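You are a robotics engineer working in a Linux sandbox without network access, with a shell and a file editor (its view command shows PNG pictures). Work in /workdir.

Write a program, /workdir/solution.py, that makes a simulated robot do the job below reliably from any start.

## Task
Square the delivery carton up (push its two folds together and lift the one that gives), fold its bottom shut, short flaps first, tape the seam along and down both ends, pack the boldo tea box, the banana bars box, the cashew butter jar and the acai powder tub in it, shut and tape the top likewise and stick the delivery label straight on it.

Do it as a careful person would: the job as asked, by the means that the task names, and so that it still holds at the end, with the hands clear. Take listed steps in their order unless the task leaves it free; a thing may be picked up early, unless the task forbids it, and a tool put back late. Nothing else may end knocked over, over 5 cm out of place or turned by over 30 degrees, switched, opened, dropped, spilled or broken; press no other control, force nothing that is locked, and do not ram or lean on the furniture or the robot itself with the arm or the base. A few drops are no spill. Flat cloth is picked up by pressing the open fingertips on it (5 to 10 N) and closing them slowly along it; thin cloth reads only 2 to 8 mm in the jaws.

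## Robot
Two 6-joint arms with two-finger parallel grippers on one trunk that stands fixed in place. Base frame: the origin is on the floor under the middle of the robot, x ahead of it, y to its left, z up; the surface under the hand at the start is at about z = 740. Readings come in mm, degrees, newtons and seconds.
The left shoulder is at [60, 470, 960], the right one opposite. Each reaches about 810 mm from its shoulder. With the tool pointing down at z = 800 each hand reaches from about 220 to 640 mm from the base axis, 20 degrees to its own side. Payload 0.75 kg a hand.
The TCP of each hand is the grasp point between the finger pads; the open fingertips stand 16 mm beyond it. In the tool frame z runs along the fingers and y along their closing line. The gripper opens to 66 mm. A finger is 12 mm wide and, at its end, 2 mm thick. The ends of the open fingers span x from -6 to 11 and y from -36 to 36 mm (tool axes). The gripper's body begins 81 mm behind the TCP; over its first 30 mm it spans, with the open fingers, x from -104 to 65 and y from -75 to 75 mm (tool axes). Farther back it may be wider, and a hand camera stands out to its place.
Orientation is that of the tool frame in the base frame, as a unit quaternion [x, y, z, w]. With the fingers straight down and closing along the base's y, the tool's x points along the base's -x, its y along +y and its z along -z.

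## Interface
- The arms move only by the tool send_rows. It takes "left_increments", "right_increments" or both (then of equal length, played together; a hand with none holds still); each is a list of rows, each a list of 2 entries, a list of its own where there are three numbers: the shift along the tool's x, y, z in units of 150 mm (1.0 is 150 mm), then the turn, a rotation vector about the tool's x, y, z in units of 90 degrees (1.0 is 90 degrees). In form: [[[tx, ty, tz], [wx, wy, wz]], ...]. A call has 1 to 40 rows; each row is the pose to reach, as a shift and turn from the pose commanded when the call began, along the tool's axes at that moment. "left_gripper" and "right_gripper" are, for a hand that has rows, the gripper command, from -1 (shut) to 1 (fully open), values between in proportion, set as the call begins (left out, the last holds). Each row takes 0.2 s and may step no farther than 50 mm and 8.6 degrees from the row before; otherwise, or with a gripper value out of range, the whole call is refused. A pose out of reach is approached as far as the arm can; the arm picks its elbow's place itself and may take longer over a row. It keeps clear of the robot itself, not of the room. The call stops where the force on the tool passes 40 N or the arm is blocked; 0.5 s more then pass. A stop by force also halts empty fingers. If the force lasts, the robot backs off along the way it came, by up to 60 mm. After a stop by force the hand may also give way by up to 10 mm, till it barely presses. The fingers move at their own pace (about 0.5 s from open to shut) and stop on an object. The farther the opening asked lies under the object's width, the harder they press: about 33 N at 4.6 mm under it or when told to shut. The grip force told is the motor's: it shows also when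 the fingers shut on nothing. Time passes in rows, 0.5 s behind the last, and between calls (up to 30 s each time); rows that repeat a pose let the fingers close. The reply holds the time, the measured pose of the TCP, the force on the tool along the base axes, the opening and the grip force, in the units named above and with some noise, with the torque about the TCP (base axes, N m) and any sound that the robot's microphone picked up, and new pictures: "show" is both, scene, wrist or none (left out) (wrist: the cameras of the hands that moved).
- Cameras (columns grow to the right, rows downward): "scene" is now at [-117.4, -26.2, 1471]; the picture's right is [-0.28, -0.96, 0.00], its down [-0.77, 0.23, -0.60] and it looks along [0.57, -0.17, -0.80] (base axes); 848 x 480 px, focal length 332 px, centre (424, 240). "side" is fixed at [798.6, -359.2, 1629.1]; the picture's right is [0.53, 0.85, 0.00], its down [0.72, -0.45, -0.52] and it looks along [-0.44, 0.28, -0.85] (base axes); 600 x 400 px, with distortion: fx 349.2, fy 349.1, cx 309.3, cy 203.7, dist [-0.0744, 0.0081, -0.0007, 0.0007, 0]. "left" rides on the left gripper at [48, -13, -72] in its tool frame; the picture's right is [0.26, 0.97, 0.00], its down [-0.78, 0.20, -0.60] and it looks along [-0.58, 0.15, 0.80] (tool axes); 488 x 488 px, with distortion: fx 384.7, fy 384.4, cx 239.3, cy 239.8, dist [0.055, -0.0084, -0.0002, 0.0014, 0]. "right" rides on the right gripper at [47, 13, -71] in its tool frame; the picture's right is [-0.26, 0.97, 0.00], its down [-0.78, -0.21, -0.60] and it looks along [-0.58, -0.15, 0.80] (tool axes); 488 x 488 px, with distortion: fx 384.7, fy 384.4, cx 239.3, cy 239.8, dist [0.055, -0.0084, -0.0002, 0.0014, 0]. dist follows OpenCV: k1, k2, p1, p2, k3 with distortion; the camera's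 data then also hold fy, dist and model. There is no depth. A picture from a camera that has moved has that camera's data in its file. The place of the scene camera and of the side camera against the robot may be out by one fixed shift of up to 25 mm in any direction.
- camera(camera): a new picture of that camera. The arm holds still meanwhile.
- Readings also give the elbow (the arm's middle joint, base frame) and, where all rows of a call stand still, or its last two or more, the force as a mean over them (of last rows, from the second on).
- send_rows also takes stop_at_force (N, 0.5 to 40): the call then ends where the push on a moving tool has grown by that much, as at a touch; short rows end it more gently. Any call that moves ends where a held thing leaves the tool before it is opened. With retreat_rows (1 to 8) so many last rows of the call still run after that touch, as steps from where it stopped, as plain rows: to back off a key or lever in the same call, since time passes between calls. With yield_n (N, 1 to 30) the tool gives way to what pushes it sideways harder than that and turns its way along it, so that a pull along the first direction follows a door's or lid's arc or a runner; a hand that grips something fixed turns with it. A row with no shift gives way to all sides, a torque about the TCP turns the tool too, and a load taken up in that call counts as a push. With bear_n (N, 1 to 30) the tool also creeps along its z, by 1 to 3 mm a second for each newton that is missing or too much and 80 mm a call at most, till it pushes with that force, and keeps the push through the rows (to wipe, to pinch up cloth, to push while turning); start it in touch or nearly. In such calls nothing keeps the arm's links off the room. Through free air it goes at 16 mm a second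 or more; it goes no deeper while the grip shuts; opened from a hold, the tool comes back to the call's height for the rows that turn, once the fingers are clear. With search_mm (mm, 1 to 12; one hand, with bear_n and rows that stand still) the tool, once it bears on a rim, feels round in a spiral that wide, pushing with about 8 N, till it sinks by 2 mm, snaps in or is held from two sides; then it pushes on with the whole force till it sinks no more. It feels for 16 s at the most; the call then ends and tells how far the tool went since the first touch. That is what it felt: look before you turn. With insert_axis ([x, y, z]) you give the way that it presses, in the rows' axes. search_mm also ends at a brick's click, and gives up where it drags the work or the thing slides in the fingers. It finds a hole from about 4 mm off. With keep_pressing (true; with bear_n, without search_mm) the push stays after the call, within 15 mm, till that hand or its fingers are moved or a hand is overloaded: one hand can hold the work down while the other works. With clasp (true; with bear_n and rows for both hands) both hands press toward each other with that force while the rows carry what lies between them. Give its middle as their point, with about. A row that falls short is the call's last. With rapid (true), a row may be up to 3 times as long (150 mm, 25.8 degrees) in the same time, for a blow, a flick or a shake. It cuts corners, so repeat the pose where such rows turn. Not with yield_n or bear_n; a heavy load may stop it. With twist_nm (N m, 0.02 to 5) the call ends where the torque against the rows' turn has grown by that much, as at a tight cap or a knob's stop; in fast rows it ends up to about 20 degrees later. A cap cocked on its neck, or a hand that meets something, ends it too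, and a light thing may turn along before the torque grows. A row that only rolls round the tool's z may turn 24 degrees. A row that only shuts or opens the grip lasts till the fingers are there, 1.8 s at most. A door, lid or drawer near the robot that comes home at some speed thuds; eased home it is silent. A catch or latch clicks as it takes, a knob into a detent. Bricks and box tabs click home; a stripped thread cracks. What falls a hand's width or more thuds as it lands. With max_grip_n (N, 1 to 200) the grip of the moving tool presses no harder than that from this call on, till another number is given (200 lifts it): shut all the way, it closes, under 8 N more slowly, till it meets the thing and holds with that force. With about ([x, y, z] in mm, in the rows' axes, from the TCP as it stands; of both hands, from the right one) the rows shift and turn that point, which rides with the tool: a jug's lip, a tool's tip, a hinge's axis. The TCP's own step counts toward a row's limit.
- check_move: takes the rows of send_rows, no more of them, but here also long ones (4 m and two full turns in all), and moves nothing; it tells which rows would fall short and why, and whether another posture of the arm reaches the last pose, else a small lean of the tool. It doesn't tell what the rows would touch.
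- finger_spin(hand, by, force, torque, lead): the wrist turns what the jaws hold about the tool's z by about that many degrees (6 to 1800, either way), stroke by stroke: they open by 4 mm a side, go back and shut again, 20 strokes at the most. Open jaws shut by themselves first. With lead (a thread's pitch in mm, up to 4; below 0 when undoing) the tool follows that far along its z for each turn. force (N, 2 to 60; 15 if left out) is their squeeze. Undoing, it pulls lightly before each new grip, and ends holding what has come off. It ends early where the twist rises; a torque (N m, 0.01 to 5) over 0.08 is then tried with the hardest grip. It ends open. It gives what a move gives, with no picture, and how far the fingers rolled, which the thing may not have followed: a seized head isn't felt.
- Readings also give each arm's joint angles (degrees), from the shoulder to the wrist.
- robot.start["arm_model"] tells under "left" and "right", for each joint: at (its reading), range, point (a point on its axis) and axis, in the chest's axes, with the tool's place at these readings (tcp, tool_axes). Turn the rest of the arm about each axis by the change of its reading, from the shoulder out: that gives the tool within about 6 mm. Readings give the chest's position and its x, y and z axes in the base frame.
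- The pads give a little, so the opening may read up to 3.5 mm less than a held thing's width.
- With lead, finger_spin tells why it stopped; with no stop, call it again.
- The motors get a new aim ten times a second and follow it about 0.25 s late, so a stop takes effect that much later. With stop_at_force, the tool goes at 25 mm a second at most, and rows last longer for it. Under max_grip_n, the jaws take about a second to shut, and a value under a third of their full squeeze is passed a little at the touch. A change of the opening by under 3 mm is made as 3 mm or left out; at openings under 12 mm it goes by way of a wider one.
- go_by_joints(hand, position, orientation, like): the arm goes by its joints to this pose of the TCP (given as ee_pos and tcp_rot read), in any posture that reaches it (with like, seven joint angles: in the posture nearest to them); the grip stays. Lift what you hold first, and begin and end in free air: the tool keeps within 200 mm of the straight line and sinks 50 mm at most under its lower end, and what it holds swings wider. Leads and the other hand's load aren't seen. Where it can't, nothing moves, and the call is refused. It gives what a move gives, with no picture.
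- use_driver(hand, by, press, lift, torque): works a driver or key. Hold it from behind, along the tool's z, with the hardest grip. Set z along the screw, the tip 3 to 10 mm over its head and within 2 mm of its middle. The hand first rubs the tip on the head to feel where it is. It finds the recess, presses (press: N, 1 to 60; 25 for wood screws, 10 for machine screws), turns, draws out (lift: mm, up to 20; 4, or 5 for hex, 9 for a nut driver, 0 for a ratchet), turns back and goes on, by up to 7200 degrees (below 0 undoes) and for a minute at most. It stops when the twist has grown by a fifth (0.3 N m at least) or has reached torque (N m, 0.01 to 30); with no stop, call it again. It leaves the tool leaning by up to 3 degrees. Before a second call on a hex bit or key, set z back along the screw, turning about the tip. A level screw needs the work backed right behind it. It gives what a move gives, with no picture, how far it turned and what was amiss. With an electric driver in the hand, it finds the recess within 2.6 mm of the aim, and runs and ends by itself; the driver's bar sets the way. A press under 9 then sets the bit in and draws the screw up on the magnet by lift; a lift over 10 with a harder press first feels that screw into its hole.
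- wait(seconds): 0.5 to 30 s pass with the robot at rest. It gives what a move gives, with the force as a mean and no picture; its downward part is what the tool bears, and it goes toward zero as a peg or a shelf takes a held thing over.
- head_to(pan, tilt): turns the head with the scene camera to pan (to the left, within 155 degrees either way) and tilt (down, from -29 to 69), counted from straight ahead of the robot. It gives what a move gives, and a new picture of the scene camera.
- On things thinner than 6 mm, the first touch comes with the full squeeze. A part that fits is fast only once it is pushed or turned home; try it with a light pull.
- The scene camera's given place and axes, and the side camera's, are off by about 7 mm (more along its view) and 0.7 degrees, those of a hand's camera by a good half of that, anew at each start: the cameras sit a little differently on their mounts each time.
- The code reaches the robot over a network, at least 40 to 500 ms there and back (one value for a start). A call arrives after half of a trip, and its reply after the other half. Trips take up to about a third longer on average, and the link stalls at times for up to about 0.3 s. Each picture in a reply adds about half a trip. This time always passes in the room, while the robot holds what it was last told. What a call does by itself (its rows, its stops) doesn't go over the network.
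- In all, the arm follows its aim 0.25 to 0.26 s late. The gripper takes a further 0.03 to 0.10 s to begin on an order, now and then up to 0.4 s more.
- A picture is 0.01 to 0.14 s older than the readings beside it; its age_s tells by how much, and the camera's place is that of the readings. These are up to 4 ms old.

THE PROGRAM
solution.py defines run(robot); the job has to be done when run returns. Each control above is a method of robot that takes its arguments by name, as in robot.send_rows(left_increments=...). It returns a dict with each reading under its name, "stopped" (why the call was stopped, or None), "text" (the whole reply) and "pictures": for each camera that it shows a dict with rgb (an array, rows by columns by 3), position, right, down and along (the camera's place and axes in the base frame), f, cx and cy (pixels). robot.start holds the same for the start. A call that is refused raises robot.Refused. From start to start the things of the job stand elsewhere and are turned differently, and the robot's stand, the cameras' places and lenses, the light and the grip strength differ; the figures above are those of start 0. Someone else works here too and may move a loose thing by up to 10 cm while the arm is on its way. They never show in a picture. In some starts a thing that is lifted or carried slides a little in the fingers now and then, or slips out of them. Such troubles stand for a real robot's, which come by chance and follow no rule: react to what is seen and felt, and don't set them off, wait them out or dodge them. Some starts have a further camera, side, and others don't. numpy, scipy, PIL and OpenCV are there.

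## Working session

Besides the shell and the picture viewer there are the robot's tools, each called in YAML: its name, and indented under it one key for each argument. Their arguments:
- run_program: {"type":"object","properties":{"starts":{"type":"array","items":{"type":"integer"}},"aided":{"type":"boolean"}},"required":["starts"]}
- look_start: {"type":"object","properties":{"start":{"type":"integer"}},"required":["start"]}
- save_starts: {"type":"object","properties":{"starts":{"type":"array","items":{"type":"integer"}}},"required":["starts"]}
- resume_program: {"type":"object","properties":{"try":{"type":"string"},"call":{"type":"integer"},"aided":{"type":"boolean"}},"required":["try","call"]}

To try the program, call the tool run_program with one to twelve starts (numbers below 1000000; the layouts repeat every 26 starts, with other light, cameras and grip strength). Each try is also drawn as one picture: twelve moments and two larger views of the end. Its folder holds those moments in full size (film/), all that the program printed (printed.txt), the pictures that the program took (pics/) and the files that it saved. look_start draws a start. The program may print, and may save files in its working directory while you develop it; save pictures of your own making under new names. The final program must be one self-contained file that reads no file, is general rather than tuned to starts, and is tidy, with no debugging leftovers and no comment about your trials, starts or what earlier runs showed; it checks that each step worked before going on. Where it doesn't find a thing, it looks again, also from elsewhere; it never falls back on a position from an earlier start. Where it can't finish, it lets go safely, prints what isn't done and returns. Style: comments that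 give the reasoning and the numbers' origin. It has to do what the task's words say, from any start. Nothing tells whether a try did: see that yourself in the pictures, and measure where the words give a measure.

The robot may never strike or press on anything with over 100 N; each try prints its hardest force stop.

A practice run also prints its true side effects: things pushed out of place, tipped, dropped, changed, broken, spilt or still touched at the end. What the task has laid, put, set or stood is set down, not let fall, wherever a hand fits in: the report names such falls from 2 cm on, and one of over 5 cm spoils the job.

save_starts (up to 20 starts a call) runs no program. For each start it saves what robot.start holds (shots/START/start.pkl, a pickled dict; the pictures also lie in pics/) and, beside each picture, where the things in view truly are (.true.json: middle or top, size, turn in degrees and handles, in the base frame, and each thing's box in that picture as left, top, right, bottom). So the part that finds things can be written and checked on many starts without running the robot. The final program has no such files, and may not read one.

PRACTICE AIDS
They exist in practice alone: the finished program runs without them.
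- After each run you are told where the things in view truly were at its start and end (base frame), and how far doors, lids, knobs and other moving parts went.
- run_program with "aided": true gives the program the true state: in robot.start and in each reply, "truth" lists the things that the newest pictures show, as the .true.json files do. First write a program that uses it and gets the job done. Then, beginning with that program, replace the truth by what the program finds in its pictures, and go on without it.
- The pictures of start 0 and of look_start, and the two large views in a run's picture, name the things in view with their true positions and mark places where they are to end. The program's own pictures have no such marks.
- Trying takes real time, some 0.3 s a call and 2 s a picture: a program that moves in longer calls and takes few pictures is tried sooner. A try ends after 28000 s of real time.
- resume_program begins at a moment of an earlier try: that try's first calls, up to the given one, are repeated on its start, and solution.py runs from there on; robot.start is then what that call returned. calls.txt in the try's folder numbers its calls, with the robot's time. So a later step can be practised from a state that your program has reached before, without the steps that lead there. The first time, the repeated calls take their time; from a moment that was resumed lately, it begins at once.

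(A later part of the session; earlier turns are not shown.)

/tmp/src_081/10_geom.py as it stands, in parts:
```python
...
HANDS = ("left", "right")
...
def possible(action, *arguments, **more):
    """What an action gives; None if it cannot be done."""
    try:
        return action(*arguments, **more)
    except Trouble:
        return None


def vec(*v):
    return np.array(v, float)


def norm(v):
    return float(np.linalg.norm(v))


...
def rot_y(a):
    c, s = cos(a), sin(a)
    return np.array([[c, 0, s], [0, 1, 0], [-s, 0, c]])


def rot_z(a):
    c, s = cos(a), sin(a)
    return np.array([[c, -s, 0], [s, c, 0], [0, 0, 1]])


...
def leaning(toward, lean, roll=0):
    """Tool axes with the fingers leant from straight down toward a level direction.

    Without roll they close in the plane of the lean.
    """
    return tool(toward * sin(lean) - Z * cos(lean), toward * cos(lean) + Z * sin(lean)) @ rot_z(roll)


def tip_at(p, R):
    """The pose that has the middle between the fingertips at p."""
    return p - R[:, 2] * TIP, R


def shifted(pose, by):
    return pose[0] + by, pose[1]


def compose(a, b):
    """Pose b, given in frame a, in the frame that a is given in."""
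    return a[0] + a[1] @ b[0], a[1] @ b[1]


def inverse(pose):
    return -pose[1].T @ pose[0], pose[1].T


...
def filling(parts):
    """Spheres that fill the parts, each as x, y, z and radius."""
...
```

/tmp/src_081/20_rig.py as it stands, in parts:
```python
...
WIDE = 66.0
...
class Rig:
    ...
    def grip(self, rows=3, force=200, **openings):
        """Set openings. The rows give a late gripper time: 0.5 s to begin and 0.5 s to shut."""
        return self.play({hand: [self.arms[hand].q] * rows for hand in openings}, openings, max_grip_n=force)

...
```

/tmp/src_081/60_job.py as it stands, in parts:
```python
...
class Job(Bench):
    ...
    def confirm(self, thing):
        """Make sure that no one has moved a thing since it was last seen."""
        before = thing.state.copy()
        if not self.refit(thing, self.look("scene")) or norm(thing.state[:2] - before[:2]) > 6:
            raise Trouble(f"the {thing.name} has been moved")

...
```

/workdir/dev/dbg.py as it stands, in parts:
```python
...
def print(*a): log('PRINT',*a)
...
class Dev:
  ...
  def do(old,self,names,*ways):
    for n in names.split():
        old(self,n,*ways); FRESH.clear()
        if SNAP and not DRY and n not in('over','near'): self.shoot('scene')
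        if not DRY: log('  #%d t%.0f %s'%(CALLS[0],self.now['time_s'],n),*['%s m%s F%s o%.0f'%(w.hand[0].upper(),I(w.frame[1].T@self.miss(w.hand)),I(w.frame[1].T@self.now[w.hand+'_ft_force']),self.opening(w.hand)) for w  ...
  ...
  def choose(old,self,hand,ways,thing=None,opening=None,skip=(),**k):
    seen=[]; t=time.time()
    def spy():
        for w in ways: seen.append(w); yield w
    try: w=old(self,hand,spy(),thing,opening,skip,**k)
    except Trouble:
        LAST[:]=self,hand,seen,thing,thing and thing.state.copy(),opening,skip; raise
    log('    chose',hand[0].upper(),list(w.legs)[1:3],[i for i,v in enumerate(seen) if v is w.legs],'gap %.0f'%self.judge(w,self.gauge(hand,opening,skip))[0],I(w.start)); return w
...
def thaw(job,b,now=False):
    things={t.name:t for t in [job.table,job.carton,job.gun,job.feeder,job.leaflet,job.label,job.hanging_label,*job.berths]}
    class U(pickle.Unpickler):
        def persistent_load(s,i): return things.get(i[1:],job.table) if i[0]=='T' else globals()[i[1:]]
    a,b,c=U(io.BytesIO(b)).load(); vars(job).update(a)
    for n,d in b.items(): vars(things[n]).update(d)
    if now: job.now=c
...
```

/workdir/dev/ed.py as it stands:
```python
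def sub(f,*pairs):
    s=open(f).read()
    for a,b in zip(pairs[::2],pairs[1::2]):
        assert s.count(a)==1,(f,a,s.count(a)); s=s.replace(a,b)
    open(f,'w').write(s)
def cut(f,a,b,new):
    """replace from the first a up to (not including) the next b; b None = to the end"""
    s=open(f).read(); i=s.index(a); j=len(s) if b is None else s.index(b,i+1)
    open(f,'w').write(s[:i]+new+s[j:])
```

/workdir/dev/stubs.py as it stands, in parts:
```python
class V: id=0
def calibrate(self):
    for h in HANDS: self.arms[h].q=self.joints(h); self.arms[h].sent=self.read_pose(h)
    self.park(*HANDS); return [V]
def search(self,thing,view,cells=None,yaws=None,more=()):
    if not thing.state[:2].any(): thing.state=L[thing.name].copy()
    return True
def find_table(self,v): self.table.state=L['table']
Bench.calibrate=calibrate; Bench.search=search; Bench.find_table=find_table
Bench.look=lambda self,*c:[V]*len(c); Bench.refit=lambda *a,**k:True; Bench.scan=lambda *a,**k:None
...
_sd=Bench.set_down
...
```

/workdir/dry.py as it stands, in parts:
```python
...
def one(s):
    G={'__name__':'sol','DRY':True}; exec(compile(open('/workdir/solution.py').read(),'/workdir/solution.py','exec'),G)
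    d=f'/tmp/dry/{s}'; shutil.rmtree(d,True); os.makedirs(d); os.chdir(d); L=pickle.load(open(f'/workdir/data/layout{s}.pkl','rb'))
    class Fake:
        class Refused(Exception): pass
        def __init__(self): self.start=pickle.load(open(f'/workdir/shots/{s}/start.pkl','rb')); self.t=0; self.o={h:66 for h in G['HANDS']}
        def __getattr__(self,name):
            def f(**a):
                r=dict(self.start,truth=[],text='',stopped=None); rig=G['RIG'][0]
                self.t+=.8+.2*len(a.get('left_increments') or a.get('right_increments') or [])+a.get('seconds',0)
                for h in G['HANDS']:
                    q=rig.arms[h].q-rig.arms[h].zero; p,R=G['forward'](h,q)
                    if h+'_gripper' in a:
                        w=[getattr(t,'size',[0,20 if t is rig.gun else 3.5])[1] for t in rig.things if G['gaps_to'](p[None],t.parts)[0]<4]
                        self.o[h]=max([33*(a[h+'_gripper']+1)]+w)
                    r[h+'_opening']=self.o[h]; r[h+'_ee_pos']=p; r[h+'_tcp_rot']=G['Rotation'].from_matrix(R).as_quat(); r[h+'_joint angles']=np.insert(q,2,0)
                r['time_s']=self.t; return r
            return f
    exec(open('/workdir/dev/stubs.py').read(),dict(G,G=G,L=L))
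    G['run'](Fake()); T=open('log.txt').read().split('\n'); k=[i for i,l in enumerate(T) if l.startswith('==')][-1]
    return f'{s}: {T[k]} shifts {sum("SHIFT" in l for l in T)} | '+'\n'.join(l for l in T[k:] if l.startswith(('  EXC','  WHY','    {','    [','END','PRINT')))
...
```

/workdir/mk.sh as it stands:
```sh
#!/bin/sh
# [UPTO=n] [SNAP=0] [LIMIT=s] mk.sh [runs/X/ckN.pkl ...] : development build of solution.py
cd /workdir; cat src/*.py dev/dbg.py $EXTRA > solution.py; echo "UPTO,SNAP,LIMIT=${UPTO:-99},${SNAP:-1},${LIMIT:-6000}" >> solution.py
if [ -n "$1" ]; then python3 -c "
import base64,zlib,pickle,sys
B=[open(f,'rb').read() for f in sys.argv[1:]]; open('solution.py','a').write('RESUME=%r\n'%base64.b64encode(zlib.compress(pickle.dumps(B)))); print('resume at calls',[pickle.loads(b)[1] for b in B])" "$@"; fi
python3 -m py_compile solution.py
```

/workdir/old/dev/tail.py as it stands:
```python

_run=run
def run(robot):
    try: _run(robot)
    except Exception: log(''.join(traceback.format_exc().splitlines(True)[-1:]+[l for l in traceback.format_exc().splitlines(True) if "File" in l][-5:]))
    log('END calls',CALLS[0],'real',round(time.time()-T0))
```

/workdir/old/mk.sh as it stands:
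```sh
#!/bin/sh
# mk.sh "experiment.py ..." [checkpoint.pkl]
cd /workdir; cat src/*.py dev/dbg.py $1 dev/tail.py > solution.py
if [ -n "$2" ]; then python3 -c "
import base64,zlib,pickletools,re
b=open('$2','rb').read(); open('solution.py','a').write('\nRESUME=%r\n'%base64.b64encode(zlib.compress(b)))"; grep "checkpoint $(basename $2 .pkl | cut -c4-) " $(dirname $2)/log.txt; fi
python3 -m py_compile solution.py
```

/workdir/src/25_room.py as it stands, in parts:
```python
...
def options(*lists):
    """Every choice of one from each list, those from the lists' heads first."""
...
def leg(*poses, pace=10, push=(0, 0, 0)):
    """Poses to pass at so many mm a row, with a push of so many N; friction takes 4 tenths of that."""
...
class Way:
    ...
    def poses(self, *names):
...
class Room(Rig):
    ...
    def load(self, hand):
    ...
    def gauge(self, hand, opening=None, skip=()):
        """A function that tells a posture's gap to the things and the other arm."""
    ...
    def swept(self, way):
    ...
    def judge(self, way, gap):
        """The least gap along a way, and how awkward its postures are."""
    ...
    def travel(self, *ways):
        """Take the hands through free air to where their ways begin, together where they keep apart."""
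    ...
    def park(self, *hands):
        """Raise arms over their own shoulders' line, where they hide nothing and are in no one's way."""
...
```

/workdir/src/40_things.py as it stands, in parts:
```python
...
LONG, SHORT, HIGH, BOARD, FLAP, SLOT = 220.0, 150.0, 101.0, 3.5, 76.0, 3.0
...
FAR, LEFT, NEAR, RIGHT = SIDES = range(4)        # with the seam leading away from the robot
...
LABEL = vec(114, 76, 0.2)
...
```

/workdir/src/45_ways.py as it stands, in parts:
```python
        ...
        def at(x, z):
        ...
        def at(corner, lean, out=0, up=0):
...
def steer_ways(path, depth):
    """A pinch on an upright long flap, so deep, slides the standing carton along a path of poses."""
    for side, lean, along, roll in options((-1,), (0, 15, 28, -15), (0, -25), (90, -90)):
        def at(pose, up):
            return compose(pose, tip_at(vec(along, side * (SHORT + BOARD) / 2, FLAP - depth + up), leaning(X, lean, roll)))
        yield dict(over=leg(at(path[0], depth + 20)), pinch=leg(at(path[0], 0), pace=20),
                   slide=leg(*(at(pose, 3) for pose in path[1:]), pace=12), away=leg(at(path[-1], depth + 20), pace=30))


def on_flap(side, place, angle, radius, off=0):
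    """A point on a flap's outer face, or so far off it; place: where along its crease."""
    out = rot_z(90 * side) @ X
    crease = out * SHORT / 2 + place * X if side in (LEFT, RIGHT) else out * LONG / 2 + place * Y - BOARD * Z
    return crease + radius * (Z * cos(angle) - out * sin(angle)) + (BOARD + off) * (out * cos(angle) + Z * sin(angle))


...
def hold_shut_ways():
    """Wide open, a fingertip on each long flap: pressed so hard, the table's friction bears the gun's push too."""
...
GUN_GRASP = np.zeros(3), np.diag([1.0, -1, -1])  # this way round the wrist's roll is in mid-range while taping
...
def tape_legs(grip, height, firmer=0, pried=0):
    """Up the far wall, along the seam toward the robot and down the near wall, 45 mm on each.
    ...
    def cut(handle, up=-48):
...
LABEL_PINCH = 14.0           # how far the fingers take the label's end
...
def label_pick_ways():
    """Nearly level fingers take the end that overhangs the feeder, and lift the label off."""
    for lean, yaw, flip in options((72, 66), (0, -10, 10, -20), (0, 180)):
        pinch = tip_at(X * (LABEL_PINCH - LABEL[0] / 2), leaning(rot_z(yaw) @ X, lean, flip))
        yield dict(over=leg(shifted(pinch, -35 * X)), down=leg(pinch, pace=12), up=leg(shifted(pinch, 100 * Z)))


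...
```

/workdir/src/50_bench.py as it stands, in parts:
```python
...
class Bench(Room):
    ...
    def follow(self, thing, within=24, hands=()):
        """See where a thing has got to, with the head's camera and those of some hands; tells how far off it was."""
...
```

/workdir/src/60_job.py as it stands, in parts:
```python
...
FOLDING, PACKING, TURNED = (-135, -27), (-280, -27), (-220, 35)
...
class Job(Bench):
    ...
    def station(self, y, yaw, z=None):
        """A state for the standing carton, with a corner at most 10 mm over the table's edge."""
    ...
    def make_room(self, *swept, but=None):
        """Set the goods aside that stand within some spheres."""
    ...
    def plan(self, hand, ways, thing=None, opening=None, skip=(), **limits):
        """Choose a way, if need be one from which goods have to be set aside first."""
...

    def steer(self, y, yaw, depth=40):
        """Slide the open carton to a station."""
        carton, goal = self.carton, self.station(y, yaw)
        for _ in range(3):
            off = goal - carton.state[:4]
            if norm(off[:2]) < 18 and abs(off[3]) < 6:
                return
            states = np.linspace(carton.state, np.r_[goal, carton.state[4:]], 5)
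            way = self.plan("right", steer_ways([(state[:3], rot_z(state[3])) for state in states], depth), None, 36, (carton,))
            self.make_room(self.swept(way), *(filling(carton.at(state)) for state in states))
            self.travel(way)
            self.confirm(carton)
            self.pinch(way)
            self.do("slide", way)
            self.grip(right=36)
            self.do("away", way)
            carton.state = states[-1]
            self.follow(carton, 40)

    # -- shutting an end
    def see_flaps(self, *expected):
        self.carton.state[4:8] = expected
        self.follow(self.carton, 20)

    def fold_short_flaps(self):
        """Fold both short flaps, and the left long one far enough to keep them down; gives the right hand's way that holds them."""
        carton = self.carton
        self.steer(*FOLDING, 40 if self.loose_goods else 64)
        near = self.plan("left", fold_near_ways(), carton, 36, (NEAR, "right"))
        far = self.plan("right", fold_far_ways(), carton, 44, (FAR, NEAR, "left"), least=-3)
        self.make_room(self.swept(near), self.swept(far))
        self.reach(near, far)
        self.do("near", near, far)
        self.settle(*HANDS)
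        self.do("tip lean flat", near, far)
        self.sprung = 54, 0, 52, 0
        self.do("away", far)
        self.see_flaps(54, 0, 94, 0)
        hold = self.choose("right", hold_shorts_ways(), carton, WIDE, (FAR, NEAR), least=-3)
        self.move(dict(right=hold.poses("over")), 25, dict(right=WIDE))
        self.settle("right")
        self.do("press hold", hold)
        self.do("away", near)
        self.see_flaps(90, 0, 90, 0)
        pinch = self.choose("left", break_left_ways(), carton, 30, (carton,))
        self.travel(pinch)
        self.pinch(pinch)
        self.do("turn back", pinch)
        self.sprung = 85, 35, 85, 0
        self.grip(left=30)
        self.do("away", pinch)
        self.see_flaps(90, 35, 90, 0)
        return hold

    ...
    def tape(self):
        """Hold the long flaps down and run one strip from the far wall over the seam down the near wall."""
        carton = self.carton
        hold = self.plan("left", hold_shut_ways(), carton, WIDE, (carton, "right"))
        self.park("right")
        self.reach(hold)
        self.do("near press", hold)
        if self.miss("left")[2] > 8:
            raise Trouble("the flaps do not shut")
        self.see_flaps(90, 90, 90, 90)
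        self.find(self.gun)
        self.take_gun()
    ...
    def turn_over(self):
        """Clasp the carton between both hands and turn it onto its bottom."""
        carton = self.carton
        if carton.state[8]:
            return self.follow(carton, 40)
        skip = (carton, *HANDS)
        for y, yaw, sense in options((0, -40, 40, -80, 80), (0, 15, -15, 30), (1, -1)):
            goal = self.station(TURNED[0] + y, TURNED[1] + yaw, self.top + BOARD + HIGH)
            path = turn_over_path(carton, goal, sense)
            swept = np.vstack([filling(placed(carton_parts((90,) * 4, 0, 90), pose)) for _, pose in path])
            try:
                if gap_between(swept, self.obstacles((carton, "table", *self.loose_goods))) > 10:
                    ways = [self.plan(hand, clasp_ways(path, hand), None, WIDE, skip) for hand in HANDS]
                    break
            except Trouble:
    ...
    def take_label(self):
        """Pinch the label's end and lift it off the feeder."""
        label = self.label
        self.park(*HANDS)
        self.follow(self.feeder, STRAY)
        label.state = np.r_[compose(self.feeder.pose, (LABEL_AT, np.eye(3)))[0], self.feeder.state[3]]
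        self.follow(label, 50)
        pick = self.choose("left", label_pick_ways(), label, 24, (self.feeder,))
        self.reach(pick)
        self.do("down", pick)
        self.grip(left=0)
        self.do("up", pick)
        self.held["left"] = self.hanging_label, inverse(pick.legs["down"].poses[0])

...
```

```bash
cd /workdir; echo "G['paint']=lambda *a:[1]" >> dev/stubs.py; python3 - <<'E'
import pickle,numpy as np,json,glob
for s in range(26):
    L=pickle.load(open(f'data/layout{s}.pkl','rb')); T=json.load(open(glob.glob(f'shots/{s}/pics/*scene.true.json')[0])); T=T if isinstance(T,list) else T.get('things'); T={t['name']:t for t in T}
    l=T.get('delivery label'); f=T.get('label feeder')
    print(s,np.round(L['label feeder'][[0,1,3]]).astype(int),l and (round(l['centre'][0]),round(l['centre'][1]),round(l['yaw'])),end=' | ')
E
```

```text
0 [561  96   3] (535, 95, -87) | 1 [642  56 -12] (618, 61, -102) | 2 [582 203  38] (561, 186, -52) | 3 [580 130  20] (555, 121, -70) | 4 [605  95  19] (580, 87, -71) | 5 [621 140  13] (596, 134, -77) | 6 [539  18  -3] (513, 19, -93) | 7 [624 -18  26] (602, -29, -64) | 8 [667 159  15] (643, 153, -75) | 9 [711 147   1] (685, 147, -89) | 10 [688 101   1] (663, 101, -89) | 11 [644 239  11] (619, 234, -79) | 12 [606 106  -1] (580, 106, -91) | 13 [650  48 -12] (625, 53, -102) | 14 [685 184  23] (661, 174, -67) | 15 [611  55  17] (587, 48, -73) | 16 [612 136  16] (587, 128, -74) | 17 [551  86  13] (526, 80, -77) | 18 [590  84 -11] (565, 89, -101) | 19 [682 159   7] (657, 156, -83) | 20 [662 261  -8] (637, 264, -98) | 21 [592 150  -7] (566, 153, -97) | 22 [569  22 -20] (544, 31, -110) | 23 [666  51 -38] (646, 67, -128) | 24 [639 177  11] (614, 172, -79) | 25 [695 137  17] (670, 129, -73) | 
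```

```bash
cd /workdir; python3 - <<'E'
import sys; sys.path.insert(0,'/workdir/dev')
from ed import *
sub('src/45_ways.py','''options((72, 66), (0, -10, 10, -20), (0, 180)):
        pinch = tip_at(X * (LABEL_PINCH - LABEL[0] / 2), leaning(rot_z(yaw) @ X, lean, flip))''','''options((18, 24), (0, -12, 12, -24, -36, -48, -58, -68), (0, 180)):
        pinch = tip_at(X * (LABEL_PINCH - LABEL[0] / 2), rot_y(dip) @ leaning(rot_z(yaw) @ X, 90, flip))''',
'''lift the label off."""
    for lean, yaw''','''lift the label off."""
    for dip, yaw''')
E
./mk.sh; timeout 560 ./dry.py 7 15 4 23 25 9| cut -c1-200; for s in 7 15 4; do sed -n '/== 12/,$p' /tmp/dry/$s/log.txt | grep chose; done
```

```text
7: == 12 stick the label on #366 t850 real 26 shifts 8 |   EXC sol.Trouble: the left hand has no room or reach for its next move < choose:625 < choose:2370 < take_label:2233 < stick_label:2245 < go:24
  WHY left ['over', 'down', 'up'] 24 reachable of 32 [-12.  -7.  -7.  -6.  -4.  -4.]
    [ over[-4] down[-1] up[40]
    {'carton': -4}
END #367 t853 real 26
15: == 12 stick the label on #340 t803 real 27 shifts 6 | END #371 t873 real 29
4: == 12 stick the label on #374 t862 real 30 shifts 8 | END #403 t922 real 31
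23: == 12 stick the label on #347 t809 real 25 shifts 7 | END #376 t868 real 25
25: == 12 stick the label on #336 t791 real 23 shifts 6 | END #365 t851 real 24
9: == 12 stick the label on #317 t736 real 22 shifts 4 | END #346 t796 real 22
    chose L ['down', 'up'] [16] gap 22 [55,50,92,-130,47,-108]
    chose L ['lay', 'peel'] [0] gap 48 [54,36,93,-23,-26,119]
    chose R ['press', 'hop0'] [7] gap 50 [48,38,68,-26,70,83]
    chose L ['down', 'up'] [4] gap 19 [61,54,80,-93,61,-135]
    chose L ['lay', 'peel'] [0] gap 48 [65,37,88,-122,29,-133]
    chose R ['press', 'hop0'] [7] gap 50 [48,38,68,-26,70,83]
```

```bash
cd /workdir; python3 - <<'E'
import sys; sys.path.insert(0,'/workdir/dev')
from ed import *
W='/workdir/src/45_ways.py'; J='/workdir/src/60_job.py'
sub(W,'''def on_flap(''','''def shove_ways(path):
    """Upright fingertips, one on each folded long flap, slide the standing carton along a path of poses."""
    for along, flip in options((0, -25), (0, 180)):
        on = [compose(pose, tip_at(vec(along, 0, BOARD + 2), leaning(Y, 0, flip))) for pose in path]
        yield dict(over=leg(shifted(on[0], 75 * Z)), slide=leg(*on, pace=10, push=-22 * Z),
                   away=leg(shifted(on[-1], 75 * Z), pace=20))


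def on_flap(''','''    for side, lean, along, roll in options((-1,), (0, 15, 28, -15), (0, -25), (90, -90)):''','''    for lean, along, roll in options((0, 15, 28, -15, 40), (0, -25, -55), (90, -90)):''',
'vec(along, side * (SHORT + BOARD) / 2','vec(along, -(SHORT + BOARD) / 2','A pinch on an upright long flap','A pinch on the upright right flap')
cut(J,'    def steer(','    # -- shutting','''    def steer(self, y, yaw, within=18):
        """Slide the standing carton to a station, unless it is within so many mm of it and a third as many degrees."""
        carton, goal = self.carton, self.station(y, yaw)
        for _ in range(3):
            off = goal - carton.state[:4]
            if norm(off[:2]) < within and abs(off[3]) < within / 3:
                return
            states = np.linspace(carton.state, np.r_[goal, carton.state[4:]], 5)
            path = [(state[:3], rot_z(state[3])) for state in states]
            folded = self.sprung[RIGHT] > 0
            depth = 40 if self.loose_goods else 64  # the full carton would bend a flap that is held far from its crease
            way = self.plan("right", shove_ways(path) if folded else steer_ways(path, depth), None, WIDE if folded else 36, (carton,))
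            self.make_room(self.swept(way), *(filling(carton.at(state)) for state in states))
            self.travel(way)
            self.confirm(carton)
            if not folded:
                self.pinch(way)
            self.do("slide", way)
            self.grip(right=way.opening)
            self.do("away", way)
            carton.state = states[-1]
            self.follow(carton, 60)

''')
sub(J,'''        hold = self.plan("left", hold_shut_ways()''','''        self.steer(*FOLDING, 30)
        hold = self.plan("left", hold_shut_ways()''','''        skip = (carton, *HANDS)
        for y, yaw, sense''','''        self.steer(*FOLDING, 30)
        skip = (carton, *HANDS)
        for y, yaw, sense''','self.steer(*FOLDING, 40 if self.loose_goods else 64)','self.steer(*FOLDING)',
'''        pick = self.choose("left", label_pick_ways(), label, 24, (self.feeder,))
''','''
        def picking():
            return self.choose("left", label_pick_ways(), label, 24, (self.feeder,))
        self.steer(*FOLDING, 60)
        if not possible(picking):
            self.steer(FOLDING[0] - 45, FOLDING[1])
            self.park("right")
        pick = picking()
''')
E
./mk.sh; timeout 560 ./dry.py 7 | cut -c1-200; cd dev; cat > tol.py <<'E'
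from tr import *
class F: start=None
def load(n,k):
    j=Job(F); thaw(j,pickle.load(open(f'/tmp/dry/{n}/ck{k}.pkl','rb'))[2],True); j.things=[t for t in j.things if t not in j.berths]; return j
def tape(j):
    c=j.carton; j.plan("left", hold_shut_ways(), c, WIDE, (c, "right")); c.state[4:8]=90; j.things.remove(j.gun); j.held['right']=j.gun,inverse(GUN_GRASP)
    w=j.choose("right", [tape_legs(inverse(GUN_GRASP), c.state[2])], c, 22, (c, "left", "stand"), least=-10); return '%d'%j.judge(w,j.gauge('right',22,(c,'left','stand')))[0]
def over(j):
    def stop(*a): raise KeyError
    j.make_room=stop; j.steer=lambda *a:None
    try: j.turn_over()
    except KeyError: return 'ok'
for n in sys.argv[1:]:
  for k,f in((4,tape),(5,over),(11,tape)):
    o=[]
    for d in [(0,0,0),(30,0,0),(-30,0,0),(0,30,0),(0,-30,0),(0,0,10),(0,0,-10)]:
        j=load(n,k); j.carton.state[[0,1,3]]+=d; o.append(possible(f,j))
    print(n,k,o)
E
python3 tol.py 7 15 4 23
```

```text
7: == 12 stick the label on #366 t850 real 24 shifts 8 | END #401 t931 real 25
7 4 ['60', '57', '62', '59', '60', '54', '58']
7 5 ['ok', 'ok', 'ok', None, 'ok', 'ok', 'ok']
7 11 ['40', '40', '40', '40', '40', '40', '40']
15 4 ['60', '57', '62', '59', '60', '54', '58']
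15 5 ['ok', 'ok', 'ok', 'ok', 'ok', 'ok', 'ok']
15 11 ['40', '40', '40', '40', '40', '40', '40']
4 4 ['60', '57', '62', '59', '60', '54', '58']
4 5 ['ok', 'ok', 'ok', 'ok', 'ok', 'ok', 'ok']
4 11 ['40', '32', '40', '40', '40', '40', '40']
23 4 ['60', '57', '62', '59', '60', '54', '58']
23 5 ['ok', 'ok', 'ok', 'ok', 'ok', 'ok', 'ok']
23 11 ['40', '40', '40', '40', '40', '40', '40']
```

```bash
cd /workdir; LIMIT=7000 ./mk.sh
```

```text
(no output)
```

run_program:
  starts: [8,14,19,7,15,3,11,20]
  aided: true

```text
start 8: the program ran to its end; ended at 606 s after 354 calls; force stops 0; side effects: none; picture: runs/082_start8/film.png
truly, at the start (base frame, mm): delivery carton middle [481.0, -144.0, 742.0], turned -74.0 degrees; boldo tea box middle [329.0, 47.0, 770.0], turned -66.0 degrees; delivery carton inside top [438.0, -156.0, 818.0], turned -74.0 degrees; banana bars box middle [461.0, 230.0, 761.0], turned -167.0 degrees; cashew butter jar middle [445.0, 87.0, 773.0], turned 72.0 degrees; acai powder tub middle [329.0, 262.0, 777.0], turned 134.0 degrees; delivery label middle [643.0, 153.0, 815.0], turned -75.0 degrees; delivery carton left bottom flap middle [390.0, -134.0, 748.0], turned to 0.0 degrees (shut 90.0, open 0.0); delivery carton front bottom flap middle [396.0, -168.0, 742.0], turned to 0.0 degrees (shut 90.0, open 0.0); delivery carton left wall middle [472.0, -110.0, 748.0], turned to 2.0 degrees (shut 90.0, open 0.0); delivery carton back bottom flap middle [437.0, -313.0, 751.0], turned to 0.0 degrees (shut 90.0, open 0.0); delivery carton right bottom flap middle [450.0, -345.0, 744.0], turned to -0.0 degrees (shut 90.0, open 0.0); delivery carton left top flap middle [553.0, -87.0, 748.0], turned to 0.0 degrees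 (shut 90.0, open 0.0); delivery carton back wall middle [522.0, -288.0, 751.0], turned to 178.0 degrees (shut 90.0, open 0.0); delivery carton front top flap middle [567.0, -120.0, 742.0], turned to 0.0 degrees (shut 90.0, open 0.0); delivery carton back top flap middle [608.0, -264.0, 751.0], turned to 0.0 degrees (shut 90.0, open 0.0)
truly, at the end (base frame, mm): delivery carton middle [534.0, -57.0, 866.0], turned 143.0 degrees; boldo tea box middle [357.0, 367.0, 770.0], turned -44.0 degrees; delivery carton inside top [489.0, -119.0, 911.0], turned 143.0 degrees; banana bars box middle [461.0, 230.0, 761.0], turned -167.0 degrees; cashew butter jar middle [417.0, 430.0, 773.0], turned -172.0 degrees; acai powder tub middle [329.0, 262.0, 777.0], turned 134.0 degrees; delivery label middle [643.0, 153.0, 815.0], turned -75.0 degrees
truly, parts that move: delivery carton left bottom flap turns from 90 (shut) to 0 (open) degrees: 0 at the start, 0 to 105.7 on the way, 90 at the end; delivery carton front bottom flap turns from 90 (shut) to 0 (open) degrees: 0 at the start, -0.2 to 90.3 on the way, 90.3 at the end; delivery carton left wall turns from 90 (shut) to 0 (open) degrees: 2 at the start, 2 to 135 on the way, 88.3 at the end; delivery carton back bottom flap turns from 90 (shut) to 0 (open) degrees: 0 at the start, -2 to 90.3 on the way, 90.2 at the end; delivery carton right bottom flap turns from 90 (shut) to 0 (open) degrees: -0 at the start, -0 to 102.5 on the way, 90 at the end; delivery carton left top flap turns from 90 (shut) to 0 (open) degrees: 0 at the start, -0.1 to 0 on the way, -0.1 at the end; delivery carton back wall turns from 90 (shut) to 0 (open) degrees: 178 at the start, 45 to 178 on the way, 91.7 at the end; delivery carton front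 top flap turns from 90 (shut) to 0 (open) degrees: 0 at the start, -5.8 to 1.9 on the way, -1.1 at the end

start 14: the program ran to its end; ended at 1451 s after 902 calls; force stops 0; side effects: none; picture: runs/082_start14/film.png
truly, at the start (base frame, mm): delivery carton middle [494.0, -122.0, 742.0], turned -87.0 degrees; boldo tea box middle [350.0, 119.0, 770.0], turned -76.0 degrees; delivery carton inside top [449.0, -124.0, 818.0], turned -87.0 degrees; banana bars box middle [516.0, 120.0, 761.0], turned -158.0 degrees; cashew butter jar middle [456.0, 366.0, 773.0], turned -75.0 degrees; acai powder tub middle [441.0, 256.0, 777.0], turned 126.0 degrees; delivery label middle [661.0, 174.0, 815.0], turned -67.0 degrees; delivery carton left bottom flap middle [407.0, -91.0, 748.0], turned to 0.0 degrees (shut 90.0, open 0.0); delivery carton front bottom flap middle [405.0, -126.0, 742.0], turned to 0.0 degrees (shut 90.0, open 0.0); delivery carton left wall middle [492.0, -87.0, 748.0], turned to 2.0 degrees (shut 90.0, open 0.0); delivery carton back bottom flap middle [412.0, -276.0, 751.0], turned to 0.0 degrees (shut 90.0, open 0.0); delivery carton left top flap middle [577.0, -83.0, 748.0], turned to 0.0 degrees (shut 90.0, open 0.0); delivery carton back wall middle [501.0, -272.0, 751.0], turned to 178.0 degrees (shut 90.0, open 0.0); delivery carton front top flap middle [582.0, -117.0, 742.0], turned to 0.0 degrees (shut 90.0, open 0.0); delivery carton back top flap middle [590.0, -267.0, 751.0], turned to 0.0 degrees (shut 90.0, open 0.0); delivery carton right top flap middle [588.0, -302.0, 744.0], turned to -0.0 degrees (shut 90.0, open 0.0)
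truly, at the end (base frame, mm): boldo tea box middle [424.0, -101.0, 777.0], turned -125.0 degrees; delivery carton inside top [479.0, -145.0, 748.0], turned -29.0 degrees; banana bars box middle [535.0, -162.0, 768.0], turned 60.0 degrees; cashew butter jar middle [458.0, -178.0, 776.0], turned 129.0 degrees; acai powder tub middle [491.0, -113.0, 781.0], turned 85.0 degrees; delivery label middle [494.0, -117.0, 845.0], turned -118.0 degrees
truly, parts that move: delivery carton left bottom flap turns from 90 (shut) to 0 (open) degrees: 0 at the start, 0 to 105.4 on the way, 89.7 at the end; delivery carton front bottom flap turns from 90 (shut) to 0 (open) degrees: 0 at the start, 0 to 90.4 on the way, 89.9 at the end; delivery carton left wall turns from 90 (shut) to 0 (open) degrees: 2 at the start, 2 to 135 on the way, 87.5 at the end; delivery carton back bottom flap turns from 90 (shut) to 0 (open) degrees: 0 at the start, -2.6 to 90.3 on the way, 89.9 at the end; delivery carton left top flap turns from 90 (shut) to 0 (open) degrees: 0 at the start, 0 to 96.5 on the way, 90 at the end; delivery carton back wall turns from 90 (shut) to 0 (open) degrees: 178 at the start, 45 to 178 on the way, 92.5 at the end; delivery carton front top flap turns from 90 (shut) to 0 (open) degrees: 0 at the start, -1.3 to 90.4 on the way, 90.3 at the end; delivery carton back top flap turns from 90 (shut) to 0 (open) degrees: 0 at the start, -1.6 to 90.3 on the way, 90.2 at the end

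start 19: the program ran to its end; ended at 1031 s after 648 calls; force stops 3, the hardest at 42 N; side effects: none; picture: runs/082_start19/film.png
truly, at the start (base frame, mm): delivery carton middle [390.0, -133.0, 742.0], turned -74.0 degrees; boldo tea box middle [394.0, 66.0, 770.0], turned -109.0 degrees; delivery carton inside top [347.0, -145.0, 818.0], turned -74.0 degrees; banana bars box middle [529.0, 83.0, 761.0], turned 62.0 degrees; cashew butter jar middle [401.0, 183.0, 773.0], turned -109.0 degrees; acai powder tub middle [446.0, 281.0, 777.0], turned 71.0 degrees; delivery label middle [657.0, 156.0, 815.0], turned -83.0 degrees; delivery carton left bottom flap middle [298.0, -123.0, 748.0], turned to 0.0 degrees (shut 90.0, open 0.0); delivery carton left wall middle [380.0, -99.0, 748.0], turned to 2.0 degrees (shut 90.0, open 0.0); delivery carton front bottom flap middle [304.0, -157.0, 742.0], turned to 0.0 degrees (shut 90.0, open 0.0); delivery carton left top flap middle [462.0, -76.0, 748.0], turned to 0.0 degrees (shut 90.0, open 0.0); delivery carton front top flap middle [475.0, -109.0, 742.0], turned to 0.0 degrees (shut 90.0, open 0.0); delivery carton back bottom flap middle [345.0, -302.0, 751.0], turned to 0.0 degrees (shut 90.0, open 0.0); delivery carton back wall middle [431.0, -277.0, 751.0], turned to 178.0 degrees (shut 90.0, open 0.0); delivery carton back top flap middle [516.0, -253.0, 751.0], turned to 0.0 degrees (shut 90.0, open 0.0)
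truly, at the end (base frame, mm): boldo tea box middle [406.0, -286.0, 769.0], turned -115.0 degrees; delivery carton inside top [410.0, -282.0, 748.0], turned -27.0 degrees; banana bars box middle [476.0, -301.0, 768.0], turned 63.0 degrees; cashew butter jar middle [390.0, -125.0, 773.0], turned 151.0 degrees; acai powder tub middle [446.0, 281.0, 777.0], turned 71.0 degrees; delivery label middle [657.0, 156.0, 815.0], turned -83.0 degrees; delivery carton back top flap middle [380.0, -354.0, 881.0], turned to -0.4 degrees (shut 90.0, open 0.0)
truly, parts that move: delivery carton left bottom flap turns from 90 (shut) to 0 (open) degrees: 0 at the start, 0 to 105.6 on the way, 89.7 at the end; delivery carton left wall turns from 90 (shut) to 0 (open) degrees: 2 at the start, 2 to 135 on the way, 87.4 at the end; delivery carton front bottom flap turns from 90 (shut) to 0 (open) degrees: 0 at the start, 0 to 90.4 on the way, 90 at the end; delivery carton left top flap turns from 90 (shut) to 0 (open) degrees: 0 at the start, 0 to 44.9 on the way, 21.1 at the end; delivery carton front top flap turns from 90 (shut) to 0 (open) degrees: 0 at the start, -7.2 to 1.5 on the way, -0.8 at the end; delivery carton back bottom flap turns from 90 (shut) to 0 (open) degrees: 0 at the start, -2.6 to 90.3 on the way, 90 at the end; delivery carton back wall turns from 90 (shut) to 0 (open) degrees: 178 at the start, 45 to 178 on the way, 92.6 at the end; delivery carton back top flap turns from 90 (shut) to 0 (open) degrees: 0 at the start, -1.2 to 1.9 on the way, -0.4 at the end

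start 7: the program ran to its end; ended at 460 s after 203 calls; force stops 1, the hardest at 40 N; side effects: none; picture: runs/082_start7/film.png
truly, at the start (base frame, mm): boldo tea box middle [347.0, -28.0, 770.0], turned -78.0 degrees; delivery carton inside top [396.0, -294.0, 818.0], turned -110.0 degrees; banana bars box middle [447.0, -5.0, 761.0], turned 104.0 degrees; cashew butter jar middle [470.0, 106.0, 773.0], turned -88.0 degrees; acai powder tub middle [427.0, 206.0, 777.0], turned -84.0 degrees; delivery label middle [602.0, -29.0, 815.0], turned -64.0 degrees; delivery carton back wall middle [386.0, -450.0, 751.0], turned to 178.0 degrees (shut 90.0, open 0.0); delivery carton back top flap middle [469.0, -481.0, 751.0], turned to 0.0 degrees (shut 90.0, open 0.0); delivery carton right wall middle [374.0, -483.0, 744.0], turned to 2.0 degrees (shut 90.0, open 0.0); delivery carton back bottom flap middle [302.0, -419.0, 751.0], turned to 0.0 degrees (shut 90.0, open 0.0); delivery carton right top flap middle [453.0, -512.0, 744.0], turned to -0.0 degrees (shut 90.0, open 0.0); delivery carton left wall middle [450.0, -276.0, 748.0], turned to 2.0 degrees (shut 90.0, open 0.0); delivery carton front top flap middle [521.0, -340.0, 742.0], turned to 0.0 degrees (shut 90.0, open 0.0); delivery carton front bottom flap middle [354.0, -279.0, 742.0], turned to 0.0 degrees (shut 90.0, open 0.0); delivery carton left top flap middle [529.0, -306.0, 748.0], turned to 0.0 degrees (shut 90.0, open 0.0); delivery carton left bottom flap middle [370.0, -247.0, 748.0], turned to 0.0 degrees (shut 90.0, open 0.0)
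truly, at the end (base frame, mm): boldo tea box middle [552.0, 127.0, 770.0], turned -11.0 degrees; delivery carton inside top [352.0, -83.0, 818.0], turned -148.0 degrees; banana bars box middle [534.0, 247.0, 761.0], turned 130.0 degrees; cashew butter jar middle [376.0, 269.0, 773.0], turned -93.0 degrees; acai powder tub middle [427.0, 206.0, 777.0], turned -84.0 degrees; delivery label middle [602.0, -29.0, 815.0], turned -64.0 degrees
truly, parts that move: delivery carton back wall turns from 90 (shut) to 0 (open) degrees: 178 at the start, 178 to 178 on the way, 178 at the end; delivery carton back top flap turns from 90 (shut) to 0 (open) degrees: 0 at the start, 0 to 0.1 on the way, 0.1 at the end; delivery carton right wall turns from 90 (shut) to 0 (open) degrees: 2 at the start, 2 to 2 on the way, 2 at the end; delivery carton back bottom flap turns from 90 (shut) to 0 (open) degrees: 0 at the start, 0 to 0 on the way, -0 at the end; delivery carton right top flap turns from 90 (shut) to 0 (open) degrees: -0 at the start, -0 to 0.3 on the way, 0.3 at the end; delivery carton left wall turns from 90 (shut) to 0 (open) degrees: 2 at the start, 2 to 2 on the way, 2 at the end; delivery carton front top flap turns from 90 (shut) to 0 (open) degrees: 0 at the start, 0 to 0.6 on the way, 0.6 at the end; delivery carton front bottom flap turns from 90 (shut) to 0 (open) degrees: 0 at the start, 0 to 0.5 on the way, 0.5 at the end

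start 15: the program ran to its end; ended at 382 s after 193 calls; force stops 0; side effects: none; picture: runs/082_start15/film.png
truly, at the start (base frame, mm): delivery carton middle [456.0, -224.0, 742.0], turned -54.0 degrees; boldo tea box middle [323.0, 72.0, 770.0], turned 3.0 degrees; delivery carton inside top [421.0, -250.0, 818.0], turned -54.0 degrees; banana bars box middle [447.0, -17.0, 761.0], turned 129.0 degrees; cashew butter jar middle [327.0, 189.0, 773.0], turned 18.0 degrees; acai powder tub middle [470.0, 207.0, 777.0], turned -107.0 degrees; delivery label middle [587.0, 48.0, 815.0], turned -73.0 degrees; delivery carton left bottom flap middle [367.0, -246.0, 748.0], turned to 0.0 degrees (shut 90.0, open 0.0); delivery carton front bottom flap middle [385.0, -276.0, 742.0], turned to 0.0 degrees (shut 90.0, open 0.0); delivery carton left wall middle [436.0, -195.0, 748.0], turned to 2.0 degrees (shut 90.0, open 0.0); delivery carton back bottom flap middle [474.0, -397.0, 751.0], turned to 0.0 degrees (shut 90.0, open 0.0); delivery carton back wall middle [546.0, -344.0, 751.0], turned to 178.0 degrees (shut 90.0, open 0.0); delivery carton left top flap middle [504.0, -145.0, 748.0], turned to 0.0 degrees (shut 90.0, open 0.0); delivery carton front top flap middle [528.0, -171.0, 742.0], turned to 0.0 degrees (shut 90.0, open 0.0); delivery carton back top flap middle [617.0, -291.0, 751.0], turned to 0.0 degrees (shut 90.0, open 0.0); label feeder middle [611.0, 55.0, 777.0], turned -73.0 degrees
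truly, at the end (base frame, mm): delivery carton middle [425.0, -160.0, 742.0], turned -91.0 degrees; boldo tea box middle [432.0, 348.0, 770.0], turned 6.0 degrees; delivery carton inside top [381.0, -159.0, 818.0], turned -91.0 degrees; banana bars box middle [329.0, 309.0, 761.0], turned 124.0 degrees; cashew butter jar middle [327.0, 189.0, 773.0], turned 18.0 degrees; acai powder tub middle [470.0, 207.0, 777.0], turned -107.0 degrees; delivery label middle [587.0, 48.0, 815.0], turned -73.0 degrees
truly, parts that move: delivery carton left bottom flap turns from 90 (shut) to 0 (open) degrees: 0 at the start, 0 to 0 on the way, 0 at the end; delivery carton front bottom flap turns from 90 (shut) to 0 (open) degrees: 0 at the start, 0 to 0.1 on the way, 0.1 at the end; delivery carton left wall turns from 90 (shut) to 0 (open) degrees: 2 at the start, 2 to 84.2 on the way, 25.6 at the end; delivery carton back bottom flap turns from 90 (shut) to 0 (open) degrees: 0 at the start, 0 to 0 on the way, 0 at the end; delivery carton back wall turns from 90 (shut) to 0 (open) degrees: 178 at the start, 95.8 to 178 on the way, 154.4 at the end; delivery carton left top flap turns from 90 (shut) to 0 (open) degrees: 0 at the start, 0 to 0 on the way, 0 at the end; delivery carton front top flap turns from 90 (shut) to 0 (open) degrees: 0 at the start, 0 to 0.3 on the way, 0.3 at the end; delivery carton back top flap turns from 90 (shut) to 0 (open) degrees: 0 at the start, 0 to 0 on the way, 0 at the end

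start 3: the program ran to its end; ended at 1270 s after 834 calls; force stops 0; side effects: none; picture: runs/082_start3/film.png
truly, at the start (base frame, mm): delivery carton middle [359.0, -195.0, 742.0], turned -80.0 degrees; boldo tea box middle [349.0, 46.0, 770.0], turned -91.0 degrees; delivery carton inside top [315.0, -202.0, 818.0], turned -80.0 degrees; banana bars box middle [524.0, -2.0, 761.0], turned -13.0 degrees; cashew butter jar middle [309.0, 182.0, 773.0], turned 19.0 degrees; acai powder tub middle [392.0, 177.0, 777.0], turned -7.0 degrees; delivery label middle [555.0, 121.0, 815.0], turned -70.0 degrees; delivery carton back wall middle [384.0, -342.0, 751.0], turned to 178.0 degrees (shut 90.0, open 0.0); delivery carton back top flap middle [472.0, -327.0, 751.0], turned to 0.0 degrees (shut 90.0, open 0.0); delivery carton left wall middle [353.0, -160.0, 748.0], turned to 2.0 degrees (shut 90.0, open 0.0); label feeder middle [580.0, 130.0, 777.0], turned -70.0 degrees; delivery carton back bottom flap middle [297.0, -358.0, 751.0], turned to 0.0 degrees (shut 90.0, open 0.0); delivery carton front top flap middle [446.0, -180.0, 742.0], turned to 0.0 degrees (shut 90.0, open 0.0); delivery carton left top flap middle [436.0, -146.0, 748.0], turned to 0.0 degrees (shut 90.0, open 0.0); delivery carton front bottom flap middle [271.0, -210.0, 742.0], turned to 0.0 degrees (shut 90.0, open 0.0); delivery carton left bottom flap middle [269.0, -175.0, 748.0], turned to 0.0 degrees (shut 90.0, open 0.0)
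truly, at the end (base frame, mm): boldo tea box middle [372.0, -99.0, 777.0], turned -120.0 degrees; delivery carton inside top [430.0, -137.0, 748.0], turned -27.0 degrees; banana bars box middle [485.0, -150.0, 768.0], turned -116.0 degrees; cashew butter jar middle [412.0, -172.0, 776.0], turned 102.0 degrees; acai powder tub middle [446.0, -106.0, 781.0], turned 118.0 degrees; delivery label middle [441.0, -108.0, 845.0], turned -115.0 degrees
truly, parts that move: delivery carton back wall turns from 90 (shut) to 0 (open) degrees: 178 at the start, 45 to 178 on the way, 92.5 at the end; delivery carton back top flap turns from 90 (shut) to 0 (open) degrees: 0 at the start, -0.7 to 90.3 on the way, 90.2 at the end; delivery carton left wall turns from 90 (shut) to 0 (open) degrees: 2 at the start, 2 to 135 on the way, 87.5 at the end; delivery carton back bottom flap turns from 90 (shut) to 0 (open) degrees: 0 at the start, -3 to 90.3 on the way, 89.9 at the end; delivery carton front top flap turns from 90 (shut) to 0 (open) degrees: 0 at the start, -4.6 to 90.3 on the way, 90.3 at the end; delivery carton left top flap turns from 90 (shut) to 0 (open) degrees: 0 at the start, 0 to 99.3 on the way, 90 at the end; delivery carton front bottom flap turns from 90 (shut) to 0 (open) degrees: 0 at the start, 0 to 90.4 on the way, 90 at the end; delivery carton left bottom flap turns from 90 (shut) to 0 (open) degrees: 0 at the start, 0 to 107.9 on the way, 89.7 at the end

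start 11: the program ran to its end; ended at 1306 s after 792 calls; force stops 0; side effects: none; picture: runs/082_start11/film.png
truly, at the start (base frame, mm): delivery carton middle [496.0, -88.0, 742.0], turned -84.0 degrees; boldo tea box middle [343.0, 76.0, 770.0], turned -102.0 degrees; delivery carton inside top [451.0, -92.0, 818.0], turned -84.0 degrees; banana bars box middle [532.0, 126.0, 761.0], turned 76.0 degrees; cashew butter jar middle [335.0, 319.0, 773.0], turned 2.0 degrees; acai powder tub middle [355.0, 201.0, 777.0], turned -172.0 degrees; delivery label middle [619.0, 234.0, 815.0], turned -79.0 degrees; delivery carton front bottom flap middle [407.0, -96.0, 742.0], turned to 0.0 degrees (shut 90.0, open 0.0); delivery carton left bottom flap middle [408.0, -61.0, 748.0], turned to 0.0 degrees (shut 90.0, open 0.0); delivery carton back bottom flap middle [422.0, -246.0, 751.0], turned to 0.0 degrees (shut 90.0, open 0.0); delivery carton left wall middle [492.0, -53.0, 748.0], turned to 2.0 degrees (shut 90.0, open 0.0); delivery carton back wall middle [511.0, -237.0, 751.0], turned to 178.0 degrees (shut 90.0, open 0.0); delivery carton left top flap middle [577.0, -44.0, 748.0], turned to 0.0 degrees (shut 90.0, open 0.0); delivery carton front top flap middle [584.0, -79.0, 742.0], turned to 0.0 degrees (shut 90.0, open 0.0); delivery carton back top flap middle [599.0, -228.0, 751.0], turned to 0.0 degrees (shut 90.0, open 0.0); delivery carton right top flap middle [599.0, -263.0, 744.0], turned to -0.0 degrees (shut 90.0, open 0.0)
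truly, at the end (base frame, mm): delivery carton middle [473.0, -73.0, 793.0], turned -28.0 degrees; boldo tea box middle [384.0, -96.0, 777.0], turned -119.0 degrees; delivery carton inside top [437.0, -141.0, 748.0], turned -28.0 degrees; banana bars box middle [491.0, -161.0, 768.0], turned -119.0 degrees; cashew butter jar middle [421.0, -175.0, 776.0], turned -161.0 degrees; acai powder tub middle [452.0, -107.0, 781.0], turned 150.0 degrees; delivery label middle [446.0, -111.0, 845.0], turned -118.0 degrees
truly, parts that move: delivery carton front bottom flap turns from 90 (shut) to 0 (open) degrees: 0 at the start, -2.6 to 90.3 on the way, 90 at the end; delivery carton left bottom flap turns from 90 (shut) to 0 (open) degrees: 0 at the start, 0 to 106 on the way, 89.7 at the end; delivery carton back bottom flap turns from 90 (shut) to 0 (open) degrees: 0 at the start, -3.2 to 90.3 on the way, 90 at the end; delivery carton left wall turns from 90 (shut) to 0 (open) degrees: 2 at the start, 2 to 135 on the way, 87.5 at the end; delivery carton back wall turns from 90 (shut) to 0 (open) degrees: 178 at the start, 45 to 178 on the way, 92.5 at the end; delivery carton left top flap turns from 90 (shut) to 0 (open) degrees: 0 at the start, -0.1 to 95.1 on the way, 89.9 at the end; delivery carton front top flap turns from 90 (shut) to 0 (open) degrees: 0 at the start, -4.7 to 90.3 on the way, 90.3 at the end; delivery carton back top flap turns from 90 (shut) to 0 (open) degrees: 0 at the start, -1 to 90.3 on the way, 90.2 at the end

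start 20: the program ran to its end; ended at 1226 s after 862 calls; force stops 0; side effects: none; picture: runs/082_start20/film.png
truly, at the start (base frame, mm): delivery carton middle [437.0, -76.0, 742.0], turned -76.0 degrees; boldo tea box middle [369.0, 186.0, 770.0], turned 95.0 degrees; delivery carton inside top [393.0, -87.0, 818.0], turned -76.0 degrees; banana bars box middle [485.0, 143.0, 761.0], turned -133.0 degrees; cashew butter jar middle [440.0, 245.0, 773.0], turned 102.0 degrees; acai powder tub middle [467.0, 339.0, 777.0], turned 178.0 degrees; delivery label middle [637.0, 264.0, 815.0], turned -98.0 degrees; delivery carton left bottom flap middle [346.0, -62.0, 748.0], turned to 0.0 degrees (shut 90.0, open 0.0); delivery carton front bottom flap middle [350.0, -97.0, 742.0], turned to 0.0 degrees (shut 90.0, open 0.0); delivery carton left wall middle [428.0, -42.0, 748.0], turned to 2.0 degrees (shut 90.0, open 0.0); delivery carton back bottom flap middle [385.0, -243.0, 751.0], turned to 0.0 degrees (shut 90.0, open 0.0); delivery carton back wall middle [472.0, -222.0, 751.0], turned to 178.0 degrees (shut 90.0, open 0.0); delivery carton left top flap middle [511.0, -22.0, 748.0], turned to 0.0 degrees (shut 90.0, open 0.0); delivery carton front top flap middle [523.0, -56.0, 742.0], turned to 0.0 degrees (shut 90.0, open 0.0); delivery carton back top flap middle [558.0, -201.0, 751.0], turned to 0.0 degrees (shut 90.0, open 0.0); delivery carton right top flap middle [563.0, -236.0, 744.0], turned to -0.0 degrees (shut 90.0, open 0.0)
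truly, at the end (base frame, mm): boldo tea box middle [428.0, -92.0, 777.0], turned 61.0 degrees; delivery carton inside top [483.0, -140.0, 748.0], turned -28.0 degrees; banana bars box middle [536.0, -156.0, 768.0], turned 62.0 degrees; cashew butter jar middle [464.0, -174.0, 776.0], turned -118.0 degrees; acai powder tub middle [498.0, -102.0, 781.0], turned 125.0 degrees; delivery label middle [491.0, -111.0, 845.0], turned -117.0 degrees
truly, parts that move: delivery carton left bottom flap turns from 90 (shut) to 0 (open) degrees: 0 at the start, 0 to 104.1 on the way, 89.7 at the end; delivery carton front bottom flap turns from 90 (shut) to 0 (open) degrees: 0 at the start, -1.5 to 90.4 on the way, 90 at the end; delivery carton left wall turns from 90 (shut) to 0 (open) degrees: 2 at the start, 2 to 135 on the way, 87.6 at the end; delivery carton back bottom flap turns from 90 (shut) to 0 (open) degrees: 0 at the start, -2.4 to 90.3 on the way, 90 at the end; delivery carton back wall turns from 90 (shut) to 0 (open) degrees: 178 at the start, 45 to 178 on the way, 92.4 at the end; delivery carton left top flap turns from 90 (shut) to 0 (open) degrees: 0 at the start, -0.6 to 95.9 on the way, 89.9 at the end; delivery carton front top flap turns from 90 (shut) to 0 (open) degrees: 0 at the start, -0.7 to 90.3 on the way, 90.3 at the end; delivery carton back top flap turns from 90 (shut) to 0 (open) degrees: 0 at the start, -1 to 90.3 on the way, 90.2 at the end
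```

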